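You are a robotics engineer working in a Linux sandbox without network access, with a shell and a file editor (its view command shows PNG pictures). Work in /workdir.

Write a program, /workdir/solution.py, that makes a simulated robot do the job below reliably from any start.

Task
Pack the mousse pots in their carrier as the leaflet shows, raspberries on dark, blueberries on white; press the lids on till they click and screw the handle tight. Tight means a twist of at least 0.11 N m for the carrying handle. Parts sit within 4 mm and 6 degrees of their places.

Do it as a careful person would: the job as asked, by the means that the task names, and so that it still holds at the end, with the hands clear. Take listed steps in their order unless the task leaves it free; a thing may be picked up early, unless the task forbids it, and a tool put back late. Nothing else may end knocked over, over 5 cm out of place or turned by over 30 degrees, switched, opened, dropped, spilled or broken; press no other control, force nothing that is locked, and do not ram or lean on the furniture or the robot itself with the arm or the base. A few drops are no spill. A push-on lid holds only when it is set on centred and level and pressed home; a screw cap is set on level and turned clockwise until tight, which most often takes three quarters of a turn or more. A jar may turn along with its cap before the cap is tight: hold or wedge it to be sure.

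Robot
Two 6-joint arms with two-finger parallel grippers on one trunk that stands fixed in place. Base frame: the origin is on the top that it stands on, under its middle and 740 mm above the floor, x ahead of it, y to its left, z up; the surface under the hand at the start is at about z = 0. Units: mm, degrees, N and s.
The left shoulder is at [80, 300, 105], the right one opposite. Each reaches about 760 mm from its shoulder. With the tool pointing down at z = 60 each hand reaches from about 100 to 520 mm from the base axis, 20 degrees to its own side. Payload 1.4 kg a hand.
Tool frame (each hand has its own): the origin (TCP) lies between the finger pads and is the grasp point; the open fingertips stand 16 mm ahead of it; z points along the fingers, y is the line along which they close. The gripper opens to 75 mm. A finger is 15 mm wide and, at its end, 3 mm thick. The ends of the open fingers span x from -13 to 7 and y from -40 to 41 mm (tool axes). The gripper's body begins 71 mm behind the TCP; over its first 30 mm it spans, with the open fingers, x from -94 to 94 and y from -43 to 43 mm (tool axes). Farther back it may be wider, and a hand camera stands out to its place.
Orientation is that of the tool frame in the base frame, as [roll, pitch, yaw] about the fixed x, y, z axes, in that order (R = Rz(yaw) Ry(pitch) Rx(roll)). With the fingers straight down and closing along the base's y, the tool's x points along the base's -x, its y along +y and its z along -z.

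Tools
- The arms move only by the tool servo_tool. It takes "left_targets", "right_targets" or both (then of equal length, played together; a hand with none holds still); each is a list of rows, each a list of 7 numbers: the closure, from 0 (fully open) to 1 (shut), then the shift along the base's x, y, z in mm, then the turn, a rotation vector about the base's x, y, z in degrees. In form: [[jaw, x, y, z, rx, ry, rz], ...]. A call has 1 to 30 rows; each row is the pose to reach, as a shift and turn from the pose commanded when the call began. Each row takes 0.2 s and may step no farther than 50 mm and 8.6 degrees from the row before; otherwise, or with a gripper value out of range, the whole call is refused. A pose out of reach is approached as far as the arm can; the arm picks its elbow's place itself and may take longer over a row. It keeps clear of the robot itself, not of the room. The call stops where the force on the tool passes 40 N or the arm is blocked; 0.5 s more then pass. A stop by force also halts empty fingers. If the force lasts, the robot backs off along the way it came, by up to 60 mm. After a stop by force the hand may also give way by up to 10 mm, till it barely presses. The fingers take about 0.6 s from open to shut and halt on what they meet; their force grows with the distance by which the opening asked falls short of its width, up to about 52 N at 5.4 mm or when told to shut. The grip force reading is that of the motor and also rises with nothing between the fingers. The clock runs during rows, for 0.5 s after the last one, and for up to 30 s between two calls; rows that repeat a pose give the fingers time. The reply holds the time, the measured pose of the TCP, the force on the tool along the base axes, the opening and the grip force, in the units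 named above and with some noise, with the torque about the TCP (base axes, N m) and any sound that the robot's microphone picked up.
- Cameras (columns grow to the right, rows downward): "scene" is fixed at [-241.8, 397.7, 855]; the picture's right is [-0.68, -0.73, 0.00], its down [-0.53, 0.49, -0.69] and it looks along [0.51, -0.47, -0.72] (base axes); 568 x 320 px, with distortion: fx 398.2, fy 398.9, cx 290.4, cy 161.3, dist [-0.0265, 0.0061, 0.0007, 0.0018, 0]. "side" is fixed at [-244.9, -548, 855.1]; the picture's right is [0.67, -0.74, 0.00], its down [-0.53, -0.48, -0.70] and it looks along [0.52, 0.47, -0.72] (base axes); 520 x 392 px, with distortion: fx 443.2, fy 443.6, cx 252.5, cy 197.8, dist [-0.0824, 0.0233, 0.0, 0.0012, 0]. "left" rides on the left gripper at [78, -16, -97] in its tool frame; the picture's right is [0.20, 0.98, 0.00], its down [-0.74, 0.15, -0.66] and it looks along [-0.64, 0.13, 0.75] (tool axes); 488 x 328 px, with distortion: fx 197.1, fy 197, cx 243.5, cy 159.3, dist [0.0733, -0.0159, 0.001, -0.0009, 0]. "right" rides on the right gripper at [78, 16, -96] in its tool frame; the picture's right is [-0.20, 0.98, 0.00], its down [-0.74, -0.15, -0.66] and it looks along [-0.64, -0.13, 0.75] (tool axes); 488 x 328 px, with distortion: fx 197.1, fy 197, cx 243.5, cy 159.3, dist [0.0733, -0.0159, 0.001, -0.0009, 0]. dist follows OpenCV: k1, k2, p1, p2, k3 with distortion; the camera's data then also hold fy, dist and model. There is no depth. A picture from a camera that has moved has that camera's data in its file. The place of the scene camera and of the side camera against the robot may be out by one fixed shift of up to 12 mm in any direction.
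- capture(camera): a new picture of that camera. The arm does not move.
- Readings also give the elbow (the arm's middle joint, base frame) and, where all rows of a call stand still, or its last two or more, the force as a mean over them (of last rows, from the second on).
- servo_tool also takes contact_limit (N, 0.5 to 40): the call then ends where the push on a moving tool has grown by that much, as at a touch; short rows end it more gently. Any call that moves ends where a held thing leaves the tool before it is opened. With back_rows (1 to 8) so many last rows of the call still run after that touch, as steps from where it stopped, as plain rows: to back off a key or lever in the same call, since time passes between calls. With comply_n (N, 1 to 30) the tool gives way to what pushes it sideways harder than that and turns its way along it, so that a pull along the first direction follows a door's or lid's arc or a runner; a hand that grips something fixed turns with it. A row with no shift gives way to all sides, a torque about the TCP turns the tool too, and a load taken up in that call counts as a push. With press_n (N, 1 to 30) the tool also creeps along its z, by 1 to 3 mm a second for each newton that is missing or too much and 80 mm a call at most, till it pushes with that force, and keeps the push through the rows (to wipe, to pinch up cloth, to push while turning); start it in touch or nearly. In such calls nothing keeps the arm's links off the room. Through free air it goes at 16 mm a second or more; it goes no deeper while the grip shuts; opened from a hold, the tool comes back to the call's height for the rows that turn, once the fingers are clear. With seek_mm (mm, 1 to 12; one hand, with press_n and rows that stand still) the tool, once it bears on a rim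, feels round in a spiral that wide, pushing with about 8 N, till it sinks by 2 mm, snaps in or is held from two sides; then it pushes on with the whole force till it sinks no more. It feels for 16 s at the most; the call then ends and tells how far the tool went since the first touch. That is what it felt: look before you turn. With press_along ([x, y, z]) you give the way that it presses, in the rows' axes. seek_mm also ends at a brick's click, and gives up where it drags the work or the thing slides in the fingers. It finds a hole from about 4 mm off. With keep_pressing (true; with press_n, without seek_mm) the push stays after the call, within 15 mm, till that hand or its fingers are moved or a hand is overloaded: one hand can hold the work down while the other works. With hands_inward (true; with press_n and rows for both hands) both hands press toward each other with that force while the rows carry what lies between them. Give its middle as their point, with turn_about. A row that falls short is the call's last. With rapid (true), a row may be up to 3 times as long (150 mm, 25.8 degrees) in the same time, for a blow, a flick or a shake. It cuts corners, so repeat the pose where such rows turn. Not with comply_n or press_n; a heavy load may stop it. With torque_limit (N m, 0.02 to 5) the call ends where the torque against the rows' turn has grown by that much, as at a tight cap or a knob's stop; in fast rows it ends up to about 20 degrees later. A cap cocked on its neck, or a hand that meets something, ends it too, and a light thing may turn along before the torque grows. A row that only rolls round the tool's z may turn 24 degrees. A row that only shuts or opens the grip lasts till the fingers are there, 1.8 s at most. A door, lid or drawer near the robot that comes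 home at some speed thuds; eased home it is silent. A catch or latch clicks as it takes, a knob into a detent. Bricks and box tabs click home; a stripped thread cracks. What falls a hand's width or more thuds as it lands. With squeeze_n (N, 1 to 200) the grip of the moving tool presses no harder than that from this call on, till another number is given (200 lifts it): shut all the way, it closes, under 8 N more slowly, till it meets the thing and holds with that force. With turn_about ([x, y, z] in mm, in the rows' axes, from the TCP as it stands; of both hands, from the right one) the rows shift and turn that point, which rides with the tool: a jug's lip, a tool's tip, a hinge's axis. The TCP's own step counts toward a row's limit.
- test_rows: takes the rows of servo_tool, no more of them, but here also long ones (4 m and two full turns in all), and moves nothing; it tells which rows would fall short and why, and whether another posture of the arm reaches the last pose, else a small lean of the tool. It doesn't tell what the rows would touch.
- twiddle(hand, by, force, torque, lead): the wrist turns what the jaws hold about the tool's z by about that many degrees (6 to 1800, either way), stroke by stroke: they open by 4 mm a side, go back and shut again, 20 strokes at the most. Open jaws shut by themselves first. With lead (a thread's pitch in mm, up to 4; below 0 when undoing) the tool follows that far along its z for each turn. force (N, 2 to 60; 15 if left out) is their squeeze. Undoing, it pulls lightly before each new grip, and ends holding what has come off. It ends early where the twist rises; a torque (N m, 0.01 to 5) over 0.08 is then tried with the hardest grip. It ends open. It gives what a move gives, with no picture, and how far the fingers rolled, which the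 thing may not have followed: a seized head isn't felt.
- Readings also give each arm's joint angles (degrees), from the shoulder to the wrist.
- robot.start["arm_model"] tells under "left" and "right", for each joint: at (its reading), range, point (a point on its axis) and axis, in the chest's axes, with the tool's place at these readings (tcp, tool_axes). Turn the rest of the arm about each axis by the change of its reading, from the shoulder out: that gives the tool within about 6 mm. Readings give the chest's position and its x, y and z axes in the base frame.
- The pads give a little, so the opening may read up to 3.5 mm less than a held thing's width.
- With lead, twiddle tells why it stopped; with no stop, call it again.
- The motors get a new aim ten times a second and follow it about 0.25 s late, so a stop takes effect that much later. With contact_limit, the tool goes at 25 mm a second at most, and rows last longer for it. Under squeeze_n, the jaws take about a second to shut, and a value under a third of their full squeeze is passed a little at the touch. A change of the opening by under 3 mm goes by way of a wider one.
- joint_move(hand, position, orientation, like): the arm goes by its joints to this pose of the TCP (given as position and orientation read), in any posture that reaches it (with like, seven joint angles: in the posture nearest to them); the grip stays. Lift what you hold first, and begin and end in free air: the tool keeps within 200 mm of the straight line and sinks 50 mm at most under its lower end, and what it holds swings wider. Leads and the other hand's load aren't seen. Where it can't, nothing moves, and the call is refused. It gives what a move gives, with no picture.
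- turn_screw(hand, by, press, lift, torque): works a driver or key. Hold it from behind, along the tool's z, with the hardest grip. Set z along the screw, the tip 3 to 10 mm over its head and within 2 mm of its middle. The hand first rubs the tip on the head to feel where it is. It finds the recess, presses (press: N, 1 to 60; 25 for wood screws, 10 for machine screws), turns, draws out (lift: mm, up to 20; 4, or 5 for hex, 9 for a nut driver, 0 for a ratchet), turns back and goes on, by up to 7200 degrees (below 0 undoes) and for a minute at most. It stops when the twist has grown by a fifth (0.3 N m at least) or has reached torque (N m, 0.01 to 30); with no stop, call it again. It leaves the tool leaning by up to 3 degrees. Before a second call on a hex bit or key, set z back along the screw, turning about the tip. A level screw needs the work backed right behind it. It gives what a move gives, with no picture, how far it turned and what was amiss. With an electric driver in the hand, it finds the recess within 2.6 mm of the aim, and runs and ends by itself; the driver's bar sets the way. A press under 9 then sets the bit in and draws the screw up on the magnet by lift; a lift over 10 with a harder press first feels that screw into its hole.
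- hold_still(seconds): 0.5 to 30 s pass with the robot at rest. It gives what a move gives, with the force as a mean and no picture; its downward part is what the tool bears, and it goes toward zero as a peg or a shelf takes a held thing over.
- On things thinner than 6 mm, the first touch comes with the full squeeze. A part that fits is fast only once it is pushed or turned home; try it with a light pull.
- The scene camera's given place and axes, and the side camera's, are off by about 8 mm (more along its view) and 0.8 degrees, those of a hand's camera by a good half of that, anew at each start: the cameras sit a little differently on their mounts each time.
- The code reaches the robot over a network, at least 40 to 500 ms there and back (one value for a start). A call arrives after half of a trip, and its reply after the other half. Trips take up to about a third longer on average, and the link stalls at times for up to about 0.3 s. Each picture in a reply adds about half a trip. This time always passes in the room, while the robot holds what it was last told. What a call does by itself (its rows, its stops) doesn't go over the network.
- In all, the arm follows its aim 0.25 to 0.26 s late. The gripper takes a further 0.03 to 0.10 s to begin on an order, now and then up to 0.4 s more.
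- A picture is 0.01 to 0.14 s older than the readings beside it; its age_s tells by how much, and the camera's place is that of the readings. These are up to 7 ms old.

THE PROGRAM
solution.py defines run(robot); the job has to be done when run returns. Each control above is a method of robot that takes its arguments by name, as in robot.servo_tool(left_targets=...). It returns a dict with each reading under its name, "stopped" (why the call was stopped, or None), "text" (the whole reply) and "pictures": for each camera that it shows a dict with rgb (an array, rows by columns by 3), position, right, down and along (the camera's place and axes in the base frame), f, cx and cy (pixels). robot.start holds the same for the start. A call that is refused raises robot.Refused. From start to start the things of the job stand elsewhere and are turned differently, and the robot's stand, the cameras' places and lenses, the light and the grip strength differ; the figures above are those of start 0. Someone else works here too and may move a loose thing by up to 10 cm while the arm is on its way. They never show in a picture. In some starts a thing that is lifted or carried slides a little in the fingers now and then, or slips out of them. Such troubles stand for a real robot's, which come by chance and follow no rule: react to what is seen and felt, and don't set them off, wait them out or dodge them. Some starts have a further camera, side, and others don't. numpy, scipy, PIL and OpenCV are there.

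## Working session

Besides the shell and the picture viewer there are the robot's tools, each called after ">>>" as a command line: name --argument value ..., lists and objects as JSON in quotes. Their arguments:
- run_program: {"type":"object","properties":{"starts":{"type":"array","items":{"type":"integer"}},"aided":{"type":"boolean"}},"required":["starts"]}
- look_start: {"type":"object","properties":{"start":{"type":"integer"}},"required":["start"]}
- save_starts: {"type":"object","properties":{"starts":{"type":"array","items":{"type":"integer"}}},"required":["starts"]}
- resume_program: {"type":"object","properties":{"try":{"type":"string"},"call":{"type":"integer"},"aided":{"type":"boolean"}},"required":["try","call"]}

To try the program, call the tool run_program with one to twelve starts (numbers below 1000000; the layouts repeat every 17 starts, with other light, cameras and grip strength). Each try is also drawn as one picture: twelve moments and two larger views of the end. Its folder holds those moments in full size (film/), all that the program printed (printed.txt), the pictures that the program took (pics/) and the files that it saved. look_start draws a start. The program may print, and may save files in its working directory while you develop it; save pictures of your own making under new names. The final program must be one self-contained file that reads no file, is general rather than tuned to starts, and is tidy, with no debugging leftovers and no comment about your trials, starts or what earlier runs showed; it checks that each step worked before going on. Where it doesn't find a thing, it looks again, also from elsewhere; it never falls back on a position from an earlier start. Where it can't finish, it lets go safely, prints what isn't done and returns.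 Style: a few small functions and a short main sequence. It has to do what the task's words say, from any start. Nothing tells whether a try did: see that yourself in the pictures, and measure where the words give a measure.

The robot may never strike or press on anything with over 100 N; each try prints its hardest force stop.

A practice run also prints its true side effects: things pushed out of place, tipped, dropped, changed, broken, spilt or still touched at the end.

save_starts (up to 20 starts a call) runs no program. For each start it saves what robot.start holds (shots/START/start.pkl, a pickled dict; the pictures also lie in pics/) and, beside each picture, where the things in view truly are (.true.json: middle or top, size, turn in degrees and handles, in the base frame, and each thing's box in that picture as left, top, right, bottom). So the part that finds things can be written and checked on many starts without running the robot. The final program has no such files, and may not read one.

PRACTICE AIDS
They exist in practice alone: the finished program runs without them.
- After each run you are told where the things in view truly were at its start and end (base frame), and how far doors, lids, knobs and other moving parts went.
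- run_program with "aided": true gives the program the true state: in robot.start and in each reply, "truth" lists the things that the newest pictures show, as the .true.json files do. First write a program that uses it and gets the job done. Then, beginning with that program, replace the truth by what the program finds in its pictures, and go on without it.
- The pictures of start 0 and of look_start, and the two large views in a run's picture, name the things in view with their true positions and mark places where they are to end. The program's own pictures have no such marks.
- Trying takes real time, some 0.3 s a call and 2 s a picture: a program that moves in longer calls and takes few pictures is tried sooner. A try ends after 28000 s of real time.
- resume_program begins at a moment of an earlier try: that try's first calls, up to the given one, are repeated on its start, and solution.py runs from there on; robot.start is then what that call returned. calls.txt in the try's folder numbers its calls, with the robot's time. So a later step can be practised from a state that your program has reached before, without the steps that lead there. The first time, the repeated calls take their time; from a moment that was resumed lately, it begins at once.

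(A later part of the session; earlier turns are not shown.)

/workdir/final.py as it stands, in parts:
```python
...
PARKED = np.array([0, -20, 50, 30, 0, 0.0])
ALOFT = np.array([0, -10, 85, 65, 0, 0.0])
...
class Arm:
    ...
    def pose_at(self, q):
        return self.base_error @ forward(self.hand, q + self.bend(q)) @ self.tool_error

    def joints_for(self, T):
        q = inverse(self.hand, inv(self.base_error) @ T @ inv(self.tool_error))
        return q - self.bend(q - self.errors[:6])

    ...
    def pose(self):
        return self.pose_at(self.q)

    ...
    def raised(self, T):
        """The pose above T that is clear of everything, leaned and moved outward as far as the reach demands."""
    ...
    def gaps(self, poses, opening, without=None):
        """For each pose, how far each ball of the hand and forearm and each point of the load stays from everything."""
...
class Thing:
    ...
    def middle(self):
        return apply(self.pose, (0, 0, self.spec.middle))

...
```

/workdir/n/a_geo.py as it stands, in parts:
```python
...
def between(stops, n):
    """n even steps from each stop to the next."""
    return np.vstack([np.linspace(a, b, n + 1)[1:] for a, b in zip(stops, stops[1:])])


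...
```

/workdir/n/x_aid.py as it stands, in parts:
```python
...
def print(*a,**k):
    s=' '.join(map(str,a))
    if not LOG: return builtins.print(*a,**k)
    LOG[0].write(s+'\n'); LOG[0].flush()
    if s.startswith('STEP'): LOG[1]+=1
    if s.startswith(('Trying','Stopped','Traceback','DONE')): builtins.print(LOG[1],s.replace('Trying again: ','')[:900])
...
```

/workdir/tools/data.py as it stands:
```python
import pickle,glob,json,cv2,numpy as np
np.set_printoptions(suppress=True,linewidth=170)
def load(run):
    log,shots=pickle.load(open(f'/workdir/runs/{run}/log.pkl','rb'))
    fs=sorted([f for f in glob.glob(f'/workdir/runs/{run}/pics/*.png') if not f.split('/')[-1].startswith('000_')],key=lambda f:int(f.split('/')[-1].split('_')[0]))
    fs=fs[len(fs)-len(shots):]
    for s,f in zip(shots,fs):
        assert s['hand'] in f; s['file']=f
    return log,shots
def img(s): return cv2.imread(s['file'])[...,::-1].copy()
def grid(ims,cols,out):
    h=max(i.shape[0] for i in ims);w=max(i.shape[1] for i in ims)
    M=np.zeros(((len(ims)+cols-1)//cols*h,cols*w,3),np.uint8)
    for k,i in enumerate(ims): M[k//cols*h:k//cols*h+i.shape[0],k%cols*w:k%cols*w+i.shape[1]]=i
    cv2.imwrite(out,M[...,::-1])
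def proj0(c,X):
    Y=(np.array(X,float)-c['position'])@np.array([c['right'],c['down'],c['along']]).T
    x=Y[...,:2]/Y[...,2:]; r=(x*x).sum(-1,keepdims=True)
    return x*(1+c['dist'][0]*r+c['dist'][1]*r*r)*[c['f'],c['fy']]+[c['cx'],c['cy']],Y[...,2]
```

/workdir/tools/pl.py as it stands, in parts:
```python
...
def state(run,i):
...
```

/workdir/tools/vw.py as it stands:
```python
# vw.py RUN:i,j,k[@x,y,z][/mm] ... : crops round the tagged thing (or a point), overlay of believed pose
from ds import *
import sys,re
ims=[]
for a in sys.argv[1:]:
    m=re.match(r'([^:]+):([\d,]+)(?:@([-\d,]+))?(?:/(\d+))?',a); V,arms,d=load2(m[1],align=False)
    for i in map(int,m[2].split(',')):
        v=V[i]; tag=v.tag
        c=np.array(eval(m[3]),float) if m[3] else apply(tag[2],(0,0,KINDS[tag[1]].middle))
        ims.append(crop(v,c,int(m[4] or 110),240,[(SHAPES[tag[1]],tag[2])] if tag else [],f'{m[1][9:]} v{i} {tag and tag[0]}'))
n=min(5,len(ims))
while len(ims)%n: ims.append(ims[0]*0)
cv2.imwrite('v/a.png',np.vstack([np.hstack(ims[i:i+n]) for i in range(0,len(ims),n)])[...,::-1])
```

```bash
cd /workdir && export OMP_NUM_THREADS=1 OPENBLAS_NUM_THREADS=1; ./cl 034_start4 178 312 | cut -c1-200 | awk 'NR<40 || NR>100'; cat tools/pl.py; cat n/x_aid.py
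```

```text
178 r 3r [-20.7 29.2 0.3] t289.7 p[462.5 -184.9 196.] q[16.1 26.1 56. 76.2 -0.7 1.5] F[0.6 0.9 0.5] w63.0 heard: thud
179 r 3r [0. 0. 0.] t292.7 p[462.4 -184.2 196.8] q[16.2 26. 55.8 76.2 -0.7 1.2] F[0. 0.1 -0.2] w18.4
180 test_rows
182 r 6r [-121.4 82.5 1.5] t295.9 p[342.1 -101.4 197.5] q[35.6 12.5 73.4 77.2 -2.8 6.9] F[-0.1 0.4 1.] w74.9
184 capture
185 test_rows
187 r 5r [32.5 -107. -25.5] t300.5 p[373.4 -208. 174.] q[16.6 6.8 85.6 70.6 -1.3 2.8] F[0.5 0.7 0.3] w74.9
189 capture
190 test_rows
192 r 7r [24.7 -39.4 -3.6] t314.1 p[395.3 -247.6 171.7] q[7.7 11.9 79.9 75.4 10.9 -34.3] F[-1.7 -0.6 -1.2] w74.9
194 capture
195 test_rows
197 r 11r [59.4 76.3 -0.7] t330.5 p[453.5 -174.2 172.8] q[18.6 28.7 56.8 78.4 -7. 19.] F[-0.4 -0.2 -0.9] w74.9
199 capture
200 test_rows
202 r 7r [-157.9 20.8 2.5] t345.3 p[301.1 -150.3 172.7] q[34.3 -0.6 93.4 76.1 -15.5 49.3] F[1.3 -0.2 0.3] w74.9
204 capture
205 test_rows
207 r 12r [124.1 -231.7 -3.6] t363.5 p[421.2 -381.2 170.1] q[-13.6 19.8 70. 78.6 11.7 -40.3] F[-1.1 0.3 -0.7] w74.9
209 capture
210 test_rows
212 r 7r [-132.9 43.8 3.5] t380.0 p[289.9 -341. 174.3] q[-10.1 -13.5 104.6 71.8 2. -7.9] F[1.9 -1. 0.7] w74.9
214 capture
215 test_rows
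216 r 25r [-6.9 40.3 510.5] t398.4 p[282.2 -299.5 684.8] q[0.8 -20.5 49.6 29. -0.8 -0.3] F[1. 0.7 -0.7] w74.9
217 test_rows
219 l 27r [149.6 -190.8 -510.] t405.3 p[434.5 112.1 179.4] q[-22.4 17.7 73.7 62.6 -18.7 32.6] F[0.8 -0.1 1.1] w74.9
221 capture
222 test_rows
224 l 9r [-136.7 -67.2 5.4] t421.1 p[298.9 41.1 175.6] q[-47.1 9. 83.2 67.6 4.2 -17.3] F[0. -0.6 -0.2] w74.9
226 capture
227 test_rows
229 l 9r [-137.9 -152.2 -1.2] t439.4 p[156.4 -107.9 177.4] q[-77.1 27.5 57.8 77. 9. -31.8] F[-0.5 2.4 -1.8] w74.9
231 capture
232 test_rows
233 l 30r [125.7 407.6 506.3] t463.9 p[284.1 297. 681.6] q[-1.5 -20. 48.8 30.5 0.8 0.9] F[-0.5 -0.3 1.5] w74.9
234 l 1r [-1.5 0.8 1.] t464.9 p[284.9 298.3 682.5] q[-1.1 -19.7 48.4 30.5 0.6 0.9] F[-0.6 0.4 -0.5] w74.9
235 test_rows
237 r 25r [-99. -37.4 -512.5] t471.4 p[185.8 -336.5 173.3] q[-17. -34.6 116.5 81.8 4.4 -14.4] F[0.1 -0.5 -0.6] w74.9
# pl.py RUN:VIEW ... : plan from the state at a view
from ds import *
import time
class R:
    Refused=KeyError
    def test_rows(s,**k): return {'text':''}
def state(run,i):
    d=pickle.load(open(f'runs/{run}/data.pkl','rb')); st=d['views'][i]['state']; sc=Scene.__new__(Scene)
    sc.carrier,sc.board,sc.room,sc.things=st['carrier'],d['board'],d['room'].astype('f4'),[]
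    if len(sc.room)==150: sc.room=np.pad(sc.room,((15,15),(0,0)),'edge')
    for (k,P,s,seat),pl in zip(st['things'],sum(LEAFLET.values(),[])):
        t=Thing(k,pl); t.pose,t.score,t.packed=P,s,seat is not None; sc.things.append(t)
    arms=[]
    for x in d['arms']: a=Arm.__new__(Arm); a.__dict__.update(x); a.robot=R(); a.scene=sc; a.held=None; a.q=a.aim=PARKED; arms.append(a)
    arms[0].other,arms[1].other=arms[::-1]
    return sc,arms
if __name__=='__main__':
  for a in sys.argv[1:]:
    run,i=a.split(':'); sc,arms=state(run,int(i)); th=[t for t in sc.things if not t.packed][0]; t0=time.time(); print(a,th.kind,th.middle.round(1),round(tilt(th.pose)))
    try: m=plan(sc,arms,th,True); T=th.pose@m.grasp; print('   yaw',round(heading(T[:,1])-90),'lean',round(tilt(DOWN@T)),'gap',m.arm.gaps([T],m.opening,th).min().round(1))
    except Trouble as e: print(e)
    print('   t',round(time.time()-t0,1))


np.set_printoptions(suppress=True,linewidth=200,precision=2)
NAMES={'pot carrier':'carrier','dark mousse pot':'dark pot','white mousse pot':'white pot','raspberry':'raspberry','blueberry':'blueberry','dome lid':'lid','carrying handle':'handle'}
import pickle,builtins,types,time,resource
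T0=time.time(); CAP=80
LOG=[]; CALLS=[None]
def print(*a,**k):
    s=' '.join(map(str,a))
    if not LOG: return builtins.print(*a,**k)
    LOG[0].write(s+'\n'); LOG[0].flush()
    if s.startswith('STEP'): LOG[1]+=1
    if s.startswith(('Trying','Stopped','Traceback','DONE')): builtins.print(LOG[1],s.replace('Trying again: ','')[:900])
class Spy:
    def __init__(s,r): s.r=r; s.start=r.start; s.Refused=r.Refused; s.truth=r.start.get('truth'); s.n=0; LOG[:]=open('log.txt','w'),0
    def __getattr__(s,n):
        def f(**k):
            r=getattr(s.r,n)(**k); s.n+=1; CALLS.append((n,k,{a:b for a,b in r.items() if a not in('pictures','truth')}))
            if n=='capture': s.truth=r.get('truth')
            elif n!='test_rows' and (r.get('heard') or r['stopped'] or 'out of reach' in r['text'] or 'leant' in r['text']): print(f'  ! #{s.n}',extra(r)[:200])
            return r
        return f
def tpose(t): return shift(*t['centre'][:2],t['foot_top_z'][0]+24*('carrier' in t['name']))@turn(z=(t['yaw']+45)%90-45)
def things(T,k): return [t for t in T or [] if NAMES.get(t['name'])==k]
STD=('position','orientation','ft_force','mean force','torque','grip_width','gripper_force','joint angles','elbow','joints allow','chest','time_s')
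def extra(r): return (' | '.join(l for l in r['text'].split('\n') if not any(s in l.split(':')[0] and len(l.split(':')[0])<55 for s in STD))).replace('the force on the tool changed by as much as was asked','touch').replace("; the commanded pose now lies on the row's line, as far along as the tool got",'')
def say(a,tag,T=None):
    r=a.reply; h=a.hand
    print(f"  #{a.robot.n} t{r['time_s']:.0f} {tag}",a.pose[:3,3].round(1) if T is None else np.r_[a.error(T),to_vector(a.pose@inv(T))[3:]].round(1),'F',r[h+'_ft_force'],'w',a.width,'c',a.clicks)
HEIGHT={'dark pot':58,'white pot':58,'raspberry':20,'blueberry':17,'lid':32,'handle':114}
def note(tag,thing,v):
    c=apply(thing.pose,(0,0,HEIGHT[thing.kind]/2)); L=things(v.truth,thing.kind); s=''
    if L: t=min(L,key=lambda t:norm(c-t['centre'])); s=f"| err {(c-t['centre']).round(1)} T{t['tilt']}"
    VIEWS[v.i].tag=(tag.split()[0],thing.kind,thing.pose); print(f'  v{v.i} {tag} {c.round(1)} T{tilt(thing.pose):.1f} s{thing.score:.2f}',s)
def note_carrier(scene,seen,score,v):
    L=things(v.truth,'carrier'); print(f'    carrier s{score:.2f}',np.r_[(seen-scene.carrier)[:3,3],to_vector(inv(scene.carrier)@seen)[5]].round(1),'| err',(seen-tpose(L[0]))[:3,3].round(1) if L else '')
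def note_scene(scene): print('SCENE',scene.carrier[:2,3].round(1),round(heading(scene.carrier[:,0])),*[f'{t.kind[0]}{t.middle.round()}T{tilt(t.pose):.0f}s{t.score:.2f}' for t in scene.things])
VIEWS=[]
_look=Arm.look
def look(self,thing=None):
    v=_look(self,thing); v.truth=self.robot.truth; v.i=len(VIEWS); sc=self.scene
    VIEWS.append(types.SimpleNamespace(i=v.i,hand=self.hand,q=v.q,width=self.width,n=self.robot.n,truth=v.truth,tag='',lens={k:x for k,x in v.picture.items() if k!='rgb'},
      state=sc and dict(carrier=sc.carrier,things=[(t.kind,t.pose,t.score,t.seat if t.packed else None) for t in sc.things],held=self.held and sc.things.index(self.held),in_hand=self.in_hand)))
    if time.time()-T0>CAP*60: raise KeyError('CAP')
    return v
Arm.look=look
def dump(robot,arms,**k):
    sc=arms[0].scene; pickle.dump(CALLS,open('calls.pkl','wb'))
    pickle.dump(dict(k,board=sc and sc.board,room=sc and sc.room.astype('f2'),truth=robot.start.get('truth'),arms=[{k:v for k,v in a.__dict__.items() if k not in('robot','reply','other','scene','held')} for a in arms],
      views=[v.__dict__ for v in VIEWS]),open('data.pkl','wb')); print('rss',resource.getrusage(0).ru_maxrss//1024,'cpu',round(time.process_time()),'wall',round(time.time()-T0))


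def restore(robot,S):
    arms=[]; r=robot.hold_still(seconds=0.5); sc=Scene.__new__(Scene); st=S['state']; robot.n+=S['n']
    sc.tight=False; sc.carrier,sc.board,sc.room,sc.things=st['carrier'],S['board'],S['room'].astype('f4'),[]
    for (k,P,s,seat),pl in zip(st['things'],sum(LEAFLET.values(),[])):
        t=Thing(k,pl); t.pose,t.score,t.packed=P,s,seat is not None; sc.things.append(t)
    for x in S['arms']:
        a=Arm.__new__(Arm); a.__dict__.update(x); a.robot=robot; a.clicks=sum(t.packed and t.kind=='lid' for t in sc.things)*(not arms); a.read(r); a.aim=a.q; a.scene=sc; a.held=None; a.opening=a.width; arms.append(a)
        if a.hand==S['hand'] and st['held'] is not None: a.held=sc.things[st['held']]; a.in_hand=st['in_hand']; a.opening=0
    arms[0].other,arms[1].other=arms[::-1]
    return sc,arms

def true_off(v,th,arm):
    if not v.truth or not things(v.truth,th.kind): return ''
    t=min(things(v.truth,th.kind),key=lambda t:norm(th.middle-t['centre'])); C=tpose(things(v.truth,'carrier')[0])
    P=[p['centre'] for k in('dark pot','white pot') for p in things(v.truth,k)] if th.kind[-3:] in('rry','lid') else [apply(C,(*w,0)) for w in WELLS+[(0,0)]]
    return f"true {min((np.subtract(t['centre'],p)[:2] for p in P),key=norm).round(1)} z{t['centre'][2]} T{t['tilt']}"

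def give_up(scene,thing):
    print('Stopped: GIVE UP',thing.kind); raise KeyErrorTraceback (most recent call last):
  File "/workdir/./cl", line 9, in <module>
    name,k,r=C[n]
             ~^^^
IndexError: list index out of range
```

```bash
cd /workdir && grep -n "class Scene" -A130 n/f_see.py | cut -c1-140; grep -n "class Thing" -A40 n/f_see.py | cut -c1-140
```

```text
264:class Scene:
265-    """Where everything is."""
266-
267-    def __init__(self, views, carrier):
268-        self.carrier, self.board, self.room = along_grain(views, carrier), find_board(views), open_room(views)
269-        self.things = [Thing(kind, place) for kind, places in LEAFLET.items() for place in places]
270-        self.tight = False
271-        self.update(views)
272-
273-    def move_carrier(self, T):
274-        self.carrier = shift(*T[:2, 3], CARRIER_TOP) @ turn(z=heading(T[:, 0]))
275-        for thing in self.things:
276-            if thing.packed:
277-                thing.pose = self.carrier @ thing.seat
278-
279-    def packed(self, kind):
280-        return [thing for thing in self.things if thing.packed and kind in thing.kind]
281-
282-    def uppermost(self):
283-        """The last thing packed in each place."""
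284-        return list({tuple(thing.seat[:2, 3]): thing for thing in self.things if thing.packed}.values())
285-
286-    def columns(self, without):
287-        return [apply(thing.pose, column) for thing in self.things if thing.packed and thing is not without
288-                for column in thing.columns(3)]
289-
290-    def carrier_shape(self, without=None):
291-        """The carrier with what is packed in it, and the columns by which these hide one another."""
292-        slab, *wells = SHAPES["carrier"]
293-        shape = [slab, *SHAPES["stud"]]
294-        for thing in self.things:
295-            if thing.packed and thing is not without:
296-                parts = SHAPES[thing.kind] + [(column, None) for column in thing.columns(-3)]
297-                shape += [(apply(thing.seat, points), colour) for points, colour in parts]
298-        return shape + [(lathe((30, -24), (30, 0), centre=xy), None) if parts_at(shape, xy) else well
299-                        for well, xy in zip(wells, WELLS)]
300-
301-    def ground(self, xy):
302-        """The height of what a thing would rest on."""
303-        points = np.concatenate([xy, 0 * xy[..., :1]], -1)
304-        on_board, on_carrier = (abs(apply(inv(T), points)[..., :2]) for T in (self.board, self.carrier))
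305-        in_well = norm(on_carrier - 49, axis=-1) < 25
306-        height = np.select([in_well, on_carrier.max(-1) < 88, (on_board < (160, 370)).all(-1)],
307-                           [CARRIER_TOP + POT.seat, CARRIER_TOP, BOARD_TOP])
308-        for pot in self.packed("pot"):
309-            height[norm(xy - pot.pose[:2, 3], axis=-1) < 26] = CARRIER_TOP + KINDS["lid"].seat
310-        return height
311-
312-    def clearance(self, points, without=None):
313-        """The distance of points from the table and all that stands on it.
314-
315-        The leaflet leans back, and where the wall runs on unseen behind the robot, a sill may jut out of it.
316-        """
317-        cells = (points[..., :2] - points[..., 2:] * (0.4, 0) - GRID[0, 0]) / CELL
318-        room = sample(self.room, cells[..., ::-1]) - 5
319-        return np.min([points[..., 2], room, box_distance(np.stack([points[..., 0] + 45, room - 60], -1)),
320-                       box_distance(abs(apply(inv(self.board), points) + (0, 0, 15)) - (161, 371, 15)),
321-                       box_distance(abs(apply(inv(self.carrier), points) + (0, 0, 39)) - (89, 89, 39)),
322-                       robot_distance(points),
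323-                       *(thing.distance(points) for thing in self.things if thing is not without)], axis=0)
324-
325-    def sightings(self, views, kind, known):
326-        """Fits a kind of thing to the spots of its hue that no known thing explains."""
327-        size = KINDS[kind].solid[0][1]
328-        hues = likeness(views, self.ground(GRID) + KINDS[kind].middle)
329-        like = hues[kind] + 0.6 * hues["carrier"] * (kind == "dark pot")
330-        room = np.minimum(self.room, robot_distance(grid_at(0)))
331-        spots = blur(like * (room > 0), size / 2.5) - 0.6 * blur(like * (room > 0), size * 1.3)
332-        peaks = (spots == cv2.dilate(spots, np.ones((9, 9)))) & (spots > 0.06) & (room > size - 8)
333-        places = [xy for xy in GRID[peaks][np.argsort(-spots[peaks])]
334-                  if all(norm(xy - thing.middle[:2]) > size for thing in known if thing.kind == kind)]
335-        for xy in places[:len(LEAFLET[kind]) + 5]:
336-            yield *recognise(self, views, kind, xy), kind
337-
338-    def update(self, views):
339-        """Checks the loose things against new views, and looks in them for those that are not where they were."""
340-        for thing in self.things:
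341-            near = nearest_views(views, thing.middle, 100)
342-            if near and not thing.packed and thing.score > SURE:
343-                thing.score = fit(near, SHAPES[thing.kind], thing.pose, LEANING, reaches=(4, 2, 2))[1]
344-        known = [thing for thing in self.things if thing.score > SURE]
345-        kinds = [kind for kind in KINDS if any(thing.kind == kind and thing not in known for thing in self.things)]
346-        found = [sighting for kind in kinds for sighting in self.sightings(views, kind, known)]
347-        self.found = found  #D
348-        for pose, score, kind in sorted(found, key=lambda sighting: -sighting[1]):
349-            middle = apply(pose, (0, 0, KINDS[kind].middle))
350-            lost = [thing for thing in self.things if thing.kind == kind and thing not in known]
351-            gaps = [thing.distance(middle) for thing in known if kind != "lid" or "berry" not in thing.kind]
352-            if lost and score > SURE and middle[0] < 700 and all(gap > 0.7 * KINDS[kind].middle for gap in gaps):
353-                thing = min(lost, key=lambda thing: norm(middle - thing.middle))
354-                thing.pose, thing.score = pose, score
355-                known.append(thing)
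356-
357-
241:class Thing:
242-    """A part, its score when last seen, and its seat: the pose in the carrier where it belongs."""
243-
244-    def __init__(self, kind, place):
245-        self.kind, self.spec, self.seat = kind, KINDS[kind], shift(*place, KINDS[kind].seat)
246-        self.packed, self.attempts, self.failures = False, 0, 0
247-        self.lose((350, 0))
248-
249-    def lose(self, xy):
250-        """Notes where to begin looking for the thing; till it is seen, it is kept out of the way under the table."""
251-        self.pose, self.score = shift(*xy, -500), 0
252-
253-    @property
254-    def middle(self):
255-        return apply(self.pose, (0, 0, self.spec.middle))
256-
257-    def columns(self, wider):
258-        return [lathe((r + wider, low), (r + wider, high - 5)) for hole, r, low, high in self.spec.solid if hole < 0]
259-
260-    def distance(self, points):
261-        return ring_distance(apply(inv(self.pose), points), self.spec.solid)
262-
263-
264-class Scene:
265-    """Where everything is."""
266-
267-    def __init__(self, views, carrier):
268-        self.carrier, self.board, self.room = along_grain(views, carrier), find_board(views), open_room(views)
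269-        self.things = [Thing(kind, place) for kind, places in LEAFLET.items() for place in places]
270-        self.tight = False
271-        self.update(views)
272-
273-    def move_carrier(self, T):
274-        self.carrier = shift(*T[:2, 3], CARRIER_TOP) @ turn(z=heading(T[:, 0]))
275-        for thing in self.things:
276-            if thing.packed:
277-                thing.pose = self.carrier @ thing.seat
278-
279-    def packed(self, kind):
280-        return [thing for thing in self.things if thing.packed and kind in thing.kind]
281-
```

```bash
cd /workdir && export OMP_NUM_THREADS=1 OPENBLAS_NUM_THREADS=1; ./cl 034_start4 236 305 2>/dev/null| cut -c1-230 | grep -v capture | tail -42; tail -5 runs/034_start4/log.txt; ls runs/034_start4/pics | wc -l
```

```text
236 test_rows
237 r 25r [-99. -37.4 -512.5] t471.4 p[185.8 -336.5 173.3] q[-17. -34.6 116.5 81.8 4.4 -14.4] F[0.1 -0.5 -0.6] w74.9
240 test_rows
242 r 14r [10.1 251.8 0.6] t491.1 p[192. -88.3 169.3] q[58.3 -9.4 102.4 70.8 -0.5 0.5] F[-0.3 -0.8 -0.5] w74.9
245 test_rows
247 r 25r [218.1 -420.4 -0.9] t509.7 p[412.4 -502.6 172.9] q[-30.4 28.1 57.5 80. 8.3 -27.6] F[-0.5 1. -0.9] w74.9
250 test_rows
252 r 5r [-97.8 54.7 2.9] t523.1 p[316.3 -450. 172.3] q[-30.7 0.7 92.4 71.1 5.8 -20.1] F[1. 0.1 1.5] w74.9
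253 r 2r [-22.6 -29.8 -0.3] t524.2 p[293.9 -480.4 172.5] q[-38.1 0.4 92.7 71.2 5.9 -20.1] F[0.6 -0.7 1.2] w74.9
256 test_rows
257 r 27r [-9.9 178.8 509.8] t539.7 p[282.1 -300.4 681.8] q[-0.4 -20.4 49.1 30.4 0.1 0.9] F[0.2 -0.1 -1.] w74.9
258 test_rows
260 l 27r [154.5 -65.4 -512.7] t546.6 p[437.3 235. 176.6] q[-8.2 17.3 72.5 72.4 -12.1 34.7] F[0.6 0. 0.8] w74.9
263 test_rows
265 l 6r [-135.4 -19.6 5.2] t559.7 p[301.9 214. 176.] q[-18.1 -11.7 103.3 67.9 -5. 10.5] F[1.4 0.5 1.1] w74.9
268 test_rows
270 l 16r [176.5 -45. 2.1] t572.8 p[475.7 168.3 181.1] q[-18.2 31.4 50.9 81.1 13.5 -52.2] F[-1.2 0.9 0.2] w74.9
271 l 24r [-473. -302.2 0.5] t578.4 p[3.2 -133.4 176.2] q[-98.4 32.2 50.7 81.4 14.4 -53.2] F[-0.1 -0.8 0.9] w74.9
272 l 1r [5. 27.8 3.4] t579.3 p[7.1 -108.1 180.1] q[-98.3 27.6 56.6 82.2 14.1 -52.8] F[-0.6 -1.5 0.7] w74.9
275 test_rows
276 l 1r [-3.8 -27. -3.3] t594.7 p[5. -128.7 184.] q[-98.1 30.5 51.6 81.3 14. -52.4] F[-0.5 1.8 -1.4] w74.9
277 l 30r [323.3 392.8 464.8] t601.4 p[330.9 259.5 641.7] q[-9. -16.5 51. 33.9 1.9 -4.1] F[0. -0.4 -0.2] w74.9
278 l 7r [-45.5 39.4 35.8] t603.6 p[286.9 299. 677.8] q[-1.2 -20.8 51. 29.3 1. 1.1] F[-0.2 0.4 -1.6] w74.9
279 test_rows
281 r 30r [-129.1 -178.6 -505.4] t611.1 p[153.7 -481.4 181.1] q[-65. -17.7 105.6 80. 13.7 -47.1] F[0. -0.4 0.9] w74.9
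282 r 3r [-7. 4.9 -5.7] t612.4 p[146. -475.5 173.8] q[-66.4 -17.7 107.2 81. 14.1 -48.3] F[0.1 0.4 0.2] w74.9
285 test_rows
286 r 30r [144.8 170.2 501.2] t628.1 p[291.7 -305.2 671.5] q[-1.2 -20.4 50.6 30.9 0.2 -0.9] F[0.4 1. 1.3] w74.9
287 r 3r [-8.5 5.3 10.4] t629.6 p[282.6 -299.5 683.5] q[0.5 -20.4 49.4 29.6 -0.5 -0.2] F[-0.3 -0.3 1.3] w74.9
288 test_rows
290 l 30r [-97. -448.1 -498.1] t637.3 p[188.9 -147.7 185.5] q[-64.8 20.5 74.3 51.6 -36.3 43.1] F[-0.6 1.9 -0.3] w74.9
291 l 2r [-5.9 -0.9 -4.4] t638.5 p[183.1 -148.9 183.2] q[-65.5 20.6 74.6 51.4 -36.4 43.] F[-0.2 0. 0.2] w74.9
292 l 1r [4.3 -1.7 -0.4] t639.4 p[185. -149.6 178.2] q[-65.3 22.3 72.8 53.4 -36.6 44.] F[-1.3 1.9 -0.7] w74.9
295 test_rows
297 l 23r [-11.6 348.5 -0.2] t652.3 p[174.5 194.6 178.6] q[-39.8 -24.1 110.1 83.1 0.1 -10.3] F[0.5 -0.2 -0.1] w74.9
300 test_rows
302 l 18r [-187.9 -32.8 0.3] t659.8 p[-15.1 163.5 179.1] q[-116.2 -24.1 110. 83.1 0.5 -11.1] F[-0.4 -0.8 1.3] w74.9
303 l 12r [19.9 -53.3 1.7] t663.0 p[4.6 112.8 180.7] q[-115.6 -27.5 113.3 74.9 22.4 -52.9] F[-0.8 0.1 0.7] w74.9
Stopped: . Not done: packing a handle, tightening the handle.
rss 197 cpu 280 wall 1018
Trying again: the left arm finds no clear way.
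Trying again: the left arm finds no clear way.
The arms stay where they are: the left arm finds no clear way.
112
```

```bash
cd /workdir && export OMP_NUM_THREADS=1 OPENBLAS_NUM_THREADS=1; rm -f v/a.png; python3 tools/vw.py 034_start4:31,32,33,34,35,36@526,-121,36/200 2>&1 | tail -3
```

```text
(no output)
```

View /workdir/v/a.png

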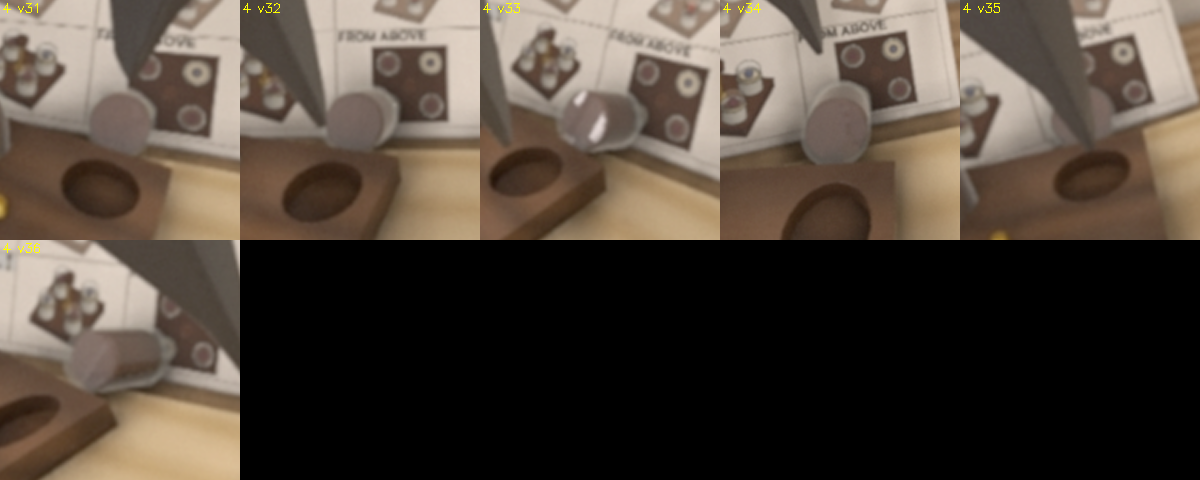

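```bash
cd /workdir && export OMP_NUM_THREADS=1 OPENBLAS_NUM_THREADS=1; cat tools/ds.py | head -30; cat > tools/s1.py <<'E'
from pl import *
d=pickle.load(open('runs/034_start4/data.pkl','rb')); n=len(d['views']); print(n)
sc,arms=state('034_start4',n-1); a=arms[0]; a.q=a.aim=d['views'][-1]['q']; print(a.hand,a.q,a.pose[:3,3])
for t in sc.things: print(t.kind,t.middle.round(),round(t.score,2))
print('gap here',a.gaps([a.pose],75).min(), 'raised',a.joints_for(a.raised(a.pose)))
T=a.pose_at(PARKED); print('gap park',a.gaps([T],75).min())
up,over,end=map(a.joints_for,(a.raised(a.pose),a.raised(T),T))
inward=-1
detours = [[], [(over[0], up)], [(up[0], over)], [((up[0] + over[0]) / 2, ALOFT)],
                   [(up[0], ALOFT), (over[0], ALOFT)], [(0, up), (0, ALOFT), (0, over)]]
for detour in detours:
    st=[up, *(np.r_[f, q[1:]] for f, q in detour), over, end]
    g=a.gaps(map(a.pose_at, between([a.q, *st], 10)), 75); print(g.min(1).round()[:25], g.min().round())
E
cd tools && cd .. && PYTHONPATH=tools python3 tools/s1.py; grep -n "def robot_distance" -A14 n/*.py; grep -n "def inverse" -A25 n/a_geo.py; grep -n "def margin" -B2 -A6 n/a_geo.py; grep -n "LIMITS\|RANGE" n/a_geo.py
```

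```text
from old import *
import warnings; warnings.simplefilter('ignore')
def load2(run,align=True,upto=None):
    d=pickle.load(open(f'runs/{run}/data.pkl','rb')); arms={}
    for x in d['arms']: a=Arm.__new__(Arm); a.__dict__.update(x); a.clicks=0; arms[a.hand]=a
    fs=sorted([f for f in glob.glob(f'runs/{run}/pics/*.png') if '/000_' not in f],key=lambda f:int(f.split('/')[-1].split('_')[0]))
    G=np.eye(4)
    if 'carrier' not in d: d['carrier']=[s for s in d['views'] if s['state']][0]['state']['carrier']
    if align and d.get('truth'): G=shift(*(tpose(things(d['truth'],'carrier')[0])-d['carrier'])[:3,3])
    V=[]
    for s,f in list(zip(d['views'],fs))[:upto]:
        a=arms[s['hand']]; assert s['hand'] in f; P=G@a.pose_at(s['q'])
        v=View(dict(s['lens'],rgb=cv2.imread(f)[...,::-1].copy()),P@a.mount); v.free[212:]=0; v.hide(fingers(s['width']),P)
        v.arm=a; v.q=s['q']; v.tool=P; v.truth=s['truth']; v.tag=s['tag']; v.state=s.get('state'); v.G=G; v.n=s['n']; v.file=f; v.width=s['width']; V.append(v)
    T={}
    for v in V[2:24]:
        for t in v.truth or []: T[(t['name'],tuple(np.round(np.array(t['centre'])/8)))]=t
    d['all']=list(T.values()); return V,arms,d
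SURVEYS=[f'014_start{n}' for n in(17,18,19,20,22,23,25,26,28,30,31,32)]
def show(v,k=1,g=.75): return cv2.resize((((v.picture['rgb']/255.)**g)*255).astype('u1'),None,fx=k,fy=k,interpolation=cv2.INTER_CUBIC)
def crop(v,c,mm,size=200,shapes=(),text=''):
    u=v.pixels(np.array(c,float)); k=size/(mm*197/max(apply(inv(v.pose),c)[2],30))
    im=cv2.warpAffine(show(v),np.array([[-k,0,size/2+u[0]*k],[0,-k,size/2+u[1]*k]]),(size,size),flags=cv2.INTER_CUBIC)
    for (sh,T),col in zip(shapes,[(0,255,0),(255,0,255),(0,255,255)]*9):
        for p in v.contours(sh,T)[1]: cv2.circle(im,tuple(np.round(size/2-(p-u)*k).astype(int).tolist()),0 if size<250 else 1,col,-1)
    cv2.putText(im,text,(2,12),0,.42,(255,255,0)); return im
n/f_see.py:234:def robot_distance(points):
n/f_see.py-235-    """The distance from the arms' base plates and shoulders and from the camera's pole."""
n/f_see.py-236-    by_base = np.concatenate([points[..., :1] - 60, abs(points[..., 1:2]) - 300, points[..., 2:]], -1)
n/f_see.py-237-    return np.min([box_distance(abs(by_base) - (40, 100, 20)), ring_distance(by_base, [(-45, 45, 0, 130)]),
n/f_see.py-238-                   ring_distance(points, [(-48, 48, 0, 35), (-30, 30, 0, 900)])], axis=0)
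n/f_see.py-239-
n/f_see.py-240-
n/f_see.py-241-class Thing:
n/f_see.py-242-    """A part, its score when last seen, and its seat: the pose in the carrier where it belongs."""
n/f_see.py-243-
n/f_see.py-244-    def __init__(self, kind, place):
n/f_see.py-245-        self.kind, self.spec, self.seat = kind, KINDS[kind], shift(*place, KINDS[kind].seat)
n/f_see.py-246-        self.packed, self.attempts, self.failures = False, 0, 0
n/f_see.py-247-        self.lose((350, 0))
n/f_see.py-248-
92:def inverse(hand, T):
93-    """Joint angles for a tool pose; the elbow is past its limit where the arm is too short."""
94-    w = T[:3, 3] - T[:3, :3] @ WRIST_TO_TCP - shoulder(hand)
95-    A = turn(z=-heading(w)) @ T
96-    pitch = math.atan2(A[0, 2], A[2, 2]) % (2 * math.pi)
97-    upper, fore, last = LINKS
98-    r, h = math.hypot(w[0], w[1]) - 20 - last * math.sin(pitch), w[2] - last * math.cos(pitch)
99-    c = min(max((r * r + h * h - upper**2 - fore**2) / (2 * upper * fore), -1), 1)
100-    q2 = math.atan2(r, h) - math.atan2(fore * math.sqrt(1 - c * c), upper + fore * c)
101-    q3 = math.acos(c) + math.radians(ELBOW_CRANK)
102-    q5, q6 = math.asin(min(max(A[1, 2], -1), 1)), math.atan2(A[1, 0], A[1, 1])
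103-    return np.degrees([math.atan2(w[1], w[0]), q2, q3, pitch - q2 - q3, q5, q6])
104-
105-
106-def margin(q):
107-    """Degrees left to the nearest joint limit."""
108-    return min((q - LIMITS[:, 0]).min(), (LIMITS[:, 1] - q).min())
109-
110-
111-def between(stops, n):
112-    """n even steps from each stop to the next."""
113-    return np.vstack([np.linspace(a, b, n + 1)[1:] for a, b in zip(stops, stops[1:])])
114-
115-
116-def ease(n):
117-    """n steps up to 1 that begin and end gently."""
104-
105-
106:def margin(q):
107-    """Degrees left to the nearest joint limit."""
108-    return min((q - LIMITS[:, 0]).min(), (LIMITS[:, 1] - q).min())
109-
110-
111-def between(stops, n):
112-    """n even steps from each stop to the next."""
26:LIMITS = np.array([[-148, 148], [-88, 118], [26, 175], [-88, 88], [-88, 88], [-118, 118]])
108:    return min((q - LIMITS[:, 0]).min(), (LIMITS[:, 1] - q).min())Traceback (most recent call last):
  File "/workdir/tools/s1.py", line 1, in <module>
    from pl import *
  File "/workdir/tools/pl.py", line 2, in <module>
    from ds import *
  File "/workdir/tools/ds.py", line 1, in <module>
    from old import *
  File "/workdir/tools/old.py", line 2, in <module>
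    from data import *
  File "/workdir/tools/data.py", line 1, in <module>
    import pickle,glob,json,cv2,numpy as np
ModuleNotFoundError: No module named 'cv2'
```

```bash
cd /workdir && export OMP_NUM_THREADS=1 OPENBLAS_NUM_THREADS=1; cat tools/old.py | head -12; python3 tools/s1.py
```

```text
import sys; sys.path[:0]=['tools']
from data import *
import glob as _g
import os as _os
for _f in [_os.environ['SRC']] if 'SRC' in _os.environ else sorted(_g.glob('n/[a-w]_*.py'))+['n/x_aid.py']: exec(open(_f).read())
def oview(s):
    v=View(dict(s['cam'],rgb=img(s)),s['T']); v.free[212:]=0; v.hide(fingers(s['read'][s['hand']+'_grip_width']),s['T']@inv(s['M'])); return v
if 'SRC' in _os.environ: exec('\n'.join(l for l in open('n/x_aid.py').read().split('\n') if l.startswith(('NAMES','def tpose','def things','HEIGHT'))))
52
left [-115.59  -27.52  113.28   74.92   22.4   -52.93] [ 15.31 115.23 176.98]
dark pot [466. -17.  51.] 1
dark pot [ 460. -182. -472.] 0
white pot [377. 286.  45.] 0.73
white pot [398. 375.  25.] 0.43
raspberry [263.  20.  24.] 0.82
raspberry [ 273. -101.   24.] 0.8
blueberry [495. 210.  24.] 0.91
blueberry [196. 164.  24.] 0.92
lid [ 560. -338.   16.] 0.8
lid [ 241. -410.   31.] 0.74
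lid [194. -69.  31.] 0.64
lid [ 267. -324.   31.] 0.73
handle [ 474. -383.   23.] 0.81
gap here 12.858382445644708 raised [-115.59  -27.52  113.28   74.92   22.4   -52.93]
gap park 137.75
[ 13.  13.  13.  13.  13.  13.  13.  13.  13.  13. -30. -16.   1.  47.  53.  59.  74.  95. 118. 138. 138. 138. 138. 138. 138.] -30.0
[ 13.  13.  13.  13.  13.  13.  13.  13.  13.  13. -17.   8.  36.  67.  65.  71.  84. 101. 114. 114. 116. 115. 115. 116. 118.] -17.0
[ 13.  13.  13.  13.  13.  13.  13.  13.  13.  13.  11.   8.   7. -11. -16. -15. -11.  -5.   5.  28.  33.  23.  48.  52.  49.] -16.0
[ 13.  13.  13.  13.  13.  13.  13.  13.  13.  13.  -5. -23. -43. -26. -23.  -8.  12.  35.  61.  90. 118. 114. 109. 106. 105.] -43.0
[ 13.  13.  13.  13.  13.  13.  13.  13.  13.  13.  14.  13.   9.   2.  -7. -17. -31. -36. -40. -55. -46. -46. -26.  32.  90.] -55.0
[ 13.  13.  13.  13.  13.  13.  13.  13.  13.  13. -17.   8.  36.  67.  65.  71.  84. 101. 114. 114. 116. 115. 115. 116. 118.] -17.0
```

```bash
cd /workdir && export OMP_NUM_THREADS=1 OPENBLAS_NUM_THREADS=1; cat tools/sub.py; W=190 ./lg 034_start22 13 14 | grep -v "entry\|round\| grip \[" | head -90
```

```text
def sub(f,a,b):
    s=open(f).read(); assert s.count(a)==1,(f,a,s.count(a)); open(f,'w').write(s.replace(a,b))
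def block(f,start,end,new):
    s=open(f).read(); i=s.index(start); j=s.index(end,i+1) if end else len(s); open(f,'w').write(s[:i]+new+s[j:])
STEP handle [0. 0.] 1797
 v254 seen [490.8 59.2 72.5] T0.0 s0.90 | err [0.8 0.2 0.5] T0
 plan left cost 6.4 lean 30 room 22 inset 0,0 goal [230. 226. 43.] tip 0 n 1 [-28. 37. 60. 58. -1. -0.] [-21. -33. 125. 63. 1. -3.]
 v255 hover [489. 58.6 72.8] T0.0 s0.81 | err [-1. -0.4 0.8] T0
 v257 held 0.76/0.76 [ 0.1 -0.2 1. -0.1 0.3 -0. ] [226.6 226.4 147.1] T0.6 s0.81 | err [-1.4 0.4 1.1] T1
 local s0.85 [227.27 226.95 43.09] 
Trying DROP handle [226. 227. 155.]
Trying again: the handle slipped out of the fingers.
 v270 seen [469.5 288.2 31.6] T88.0 s0.67 | err [-0.5 0.2 0.6] T87
 plan left cost 26.8 lean -85 room 22 inset 0,0 goal [406. 417. 29.] tip 88 n 64 [ 3. 34. 80. 72. 2. -116.] [18. 22. 98. 62. 0. -3.]
 v271 hover [468.8 289.3 31.5] T88.0 s0.69 | err [-1.2 1.3 0.5] T87
 ! #1928 heard: thud
Trying DROP handle [364. 377. 180.]
Trying again: the handle slipped out of the fingers.
 v283 seen [385.5 388.8 32.2] T88.0 s0.67 | err [-0.5 0.8 1.2] T87
 plan left cost 27.7 lean -80 room 22 inset 0,0 goal [401. 534. 29.] tip 88 n 56 [ 15. 24. 95. 59. 2. -14.] [33. 27. 90. 60. -0. 2.]
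 v284 hover [385.2 390.3 32.2] T88.0 s0.74 | err [-0.8 2.3 1.2] T87
 #2012 t2868 set [-0.1 0.5 1.2 -0.1 0. 0. ] F [0.1, -0.9, 3.8] w 11.0 c 4
 v289 seen [352.1 503.3 32.2] T88.0 s0.62 | err [-0.9 1.3 1.2] T87
 plan left cost 11.8 lean -40 room 22 inset 0,0 goal [230. 226. 43.] tip 0 n 12 [ 41. -11. 148. 1. -13. -2.] [-66. -32. 138. 75. 40. 94.]
 v290 hover [351.5 504.9 33.2] T88.0 s0.57 | err [-1.5 2.9 2.2] T87
 ! #2061 left: row 2 (row 2: joint 4 at its end (1 is at the shoulder); short by 4.0 mm and 2.0 degrees)
Trying again: the carrier is not where it was.
 #2071 t2957 set [ 0.7 1.1 0.2 0.1 -0.2 0. ] F [-0.4, 0.6, 1.1] w 34.5 c 4
 v297 seen [353. 504.8 32.1] T88.0 s0.63 | err [-1. 1.8 1.1] T87
 plan left cost 12.7 lean -40 room 22 inset 0,0 goal [230. 226. 43.] tip 0 n 12 [ 41. -10. 147. 1. -14. -1.] [-66. -32. 138. 75. 40. 94.]
 v298 hover [352.5 506.1 33. ] T88.0 s0.55 | err [-1.5 3.1 2. ] T87
 ! #2128 left: row 2 (row 2: joint 4 at its end (1 is at the shoulder); short by 6.0 mm and 2.0 degrees)
Trying again: the carrier is not where it was.
 #2141 t3062 set [-0.3 0.8 -0.3 -0.1 0.1 0.1] F [0.3, 0.6, 0.2] w 34.8 c 4
 v305 seen [351.3 505.7 33.4] T87.8 s0.64 | err [-0.7 1.7 2.4] T87
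 plan left cost 6.0 lean -40 room 22 inset 0,0 goal [230. 226. 43.] tip 0 n 12 [ 36. -12. 147. 2. -4. 3.] [-66. -32. 138. 75. 40. 94.]
 v306 hover [350.7 506.4 33.4] T87.8 s0.54 | err [-1.3 2.4 2.4] T87
Trying again: the carrier is not where it was.
 #2207 t3161 set [-0.1 0.1 -0.4 0. 0.1 -0. ] F [0.0, 0.5, -0.3] w 34.5 c 4
 v313 seen [351.2 506.2 33.2] T87.8 s0.62 | err [-0.8 1.2 2.2] T87
 plan left cost 1.7 lean -40 room 22 inset 0,0 goal [230. 226. 43.] tip 0 n 12 [ 38. -11. 147. 2. -9. 2.] [-65. -32. 138. 75. 40. 94.]
 v314 hover [350.5 506.9 33.4] T87.8 s0.56 | err [-1.5 1.9 2.4] T87
Trying again: the carrier is not where it was.
 #2275 t3263 set [ 0.9 0.7 3.6 0.5 -0.5 -0. ] F [0.7, -0.5, 0.4] w 34.5 c 4
 v321 seen [353.1 506.6 32.1] T88.0 s0.65 | err [-0.9 1.6 1.1] T87
 plan left cost 13.7 lean -40 room 22 inset 0,0 goal [230. 226. 43.] tip 0 n 12 [ 41. -10. 147. 1. -14. -2.] [-66. -32. 138. 75. 40. 94.]
 v322 hover [352.4 507.9 32.9] T88.0 s0.56 | err [-1.6 2.9 1.9] T87
Trying again: the carrier is not where it was.
 #2340 t3361 set [ 0.8 -0. 0.2 0.1 0.1 -0.1] F [0.1, 0.0, 0.8] w 34.8 c 4
 v329 seen [354.3 506.7 32.3] T88.0 s0.64 | err [-0.7 1.7 1.3] T87
 plan left cost 10.9 lean -40 room 22 inset 0,0 goal [230. 226. 43.] tip 0 n 12 [ 41. -10. 147. 1. -15. -1.] [-66. -32. 138. 75. 40. 94.]
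 v330 hover [353.6 508. 33.1] T88.0 s0.56 | err [-1.4 3. 2.1] T87
 ! #2394 left: row 2 (row 2: joint 4 at its end (1 is at the shoulder); short by 5.0 mm and 3.0 degrees)
Trying again: the carrier is not where it was.
Stopped: GIVE UP handle
Traceback (most recent call last):
 File "solution.py", line 1605, in run
 retry(assemble, scene, arms)
 ~~~~~^^^^^^^^^^^^^^^^^^^^^^^
 File "solution.py", line 1570, in retry
 return step(*arguments)
 File "solution.py", line 1577, in assemble
 pack(scene, arms)
 ~~~~^^^^^^^^^^^^^
 File "solution.py", line 1480, in pack
 if thing.failures > 7: give_up(scene, thing); doubtful = []; continue #D
 ~~~~~~~^^^^^^^^^^^^^^
 File "solution.py", line 1706, in give_up
 if thing.kind=='handle': raise KeyError
 ^^^^^^^^^^^^^^
KeyError

Stopped: . Not done: packing a handle, tightening the handle.
rss 202 cpu 496 wall 3580
 #2405 t3460 set [ 0.8 -0.8 -0.4 -0.1 0. -0.1] F [-0.9, 0.3, 0.5] w 34.8 c 4
```

```bash
cd /workdir && export OMP_NUM_THREADS=1 OPENBLAS_NUM_THREADS=1; rm -f v/a.png; HIDE=zzz W=190 ./lg 034_start22 13 14 | grep -A12 "v290 hover"; python3 tools/vw.py 034_start22:291,292,299,300 2>&1 | tail -3
```

```text
 v290 hover [351.5 504.9 33.2] T88.0 s0.57 | err [-1.5 2.9 2.2] T87
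 #2049 t2917 entry [-0.2 -0.3 -0.5 0. 0.1 0. ] F [0.2, -0.5, -0.7] w 56.8 c 4
 #2054 t2924 round [ 0.3 0.2 0.4 0.1 -0. -0.1] F [-0.7, -0.6, 0.0] w 56.8 c 4
 #2055 t2926 grip [ 0. 0.5 0.5 -0. -0.1 -0.1] F [-0.1, -0.5, 0.8] w 34.5 c 4
 ! #2061 left: row 2 (row 2: joint 4 at its end (1 is at the shoulder); short by 4.0 mm and 2.0 degrees)
 carrier s0.49 [ 1.8 17.6 0.3 1. ] | err [ 2.6 17.5 0.3]
Trying again: the carrier is not where it was.
 #2070 t2956 entry [-0.5 0.4 -0. 0.2 -0.1 0.1] F [-0.2, -0.8, -1.0] w 34.5 c 4
 #2071 t2957 set [ 0.7 1.1 0.2 0.1 -0.2 0. ] F [-0.4, 0.6, 1.1] w 34.5 c 4
 carrier s0.62 [-0. 0.1 0.2 0. ] | err [0.7 0. 0.2]
 v297 seen [353. 504.8 32.1] T88.0 s0.63 | err [-1. 1.8 1.1] T87
 plan left cost 12.7 lean -40 room 22 inset 0,0 goal [230. 226. 43.] tip 0 n 12 [ 41. -10. 147. 1. -14. -1.] [-66. -32. 138. 75. 40. 94.]
 v298 hover [352.5 506.1 33. ] T88.0 s0.55 | err [-1.5 3.1 2. ] T87
    c=np.array(eval(m[3]),float) if m[3] else apply(tag[2],(0,0,KINDS[tag[1]].middle))
                                                    ~~~^^^
IndexError: string index out of range
```

View /workdir/v/a.png

```text
The path /workdir/v/a.png does not exist. Please provide a valid path.
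```

```bash
cd /workdir && export OMP_NUM_THREADS=1 OPENBLAS_NUM_THREADS=1; rm -f v/a.png; cat tools/l6.py; python3 tools/l6.py 034_start22:291,292 2>&1 | tail -3
```

```text
# full views with carrier + things overlay: run:i,j
from ds import *
ims=[]
for a in sys.argv[1:]:
    run,idx=a.split(':'); V=load2(run,False)[0]
    for i in idx.split(','):
        v=V[int(i)]; st=V[min(int(i)+1,len(V)-1)].state; k=1.5; im=show(v,k)
        for kind,P,s,seat in st['things']:
            if P[2,3]>19: v.hide(SHAPES[kind],P)
        for p in v.contours(SHAPES['carrier'],st['carrier'])[1]: cv2.circle(im,tuple(np.round((p+.5)*k-.5).astype(int).tolist()),0,(0,255,0),-1)
        ims.append(im[:380][::-1,::-1])
grid(ims,2,'v/a.png')
```

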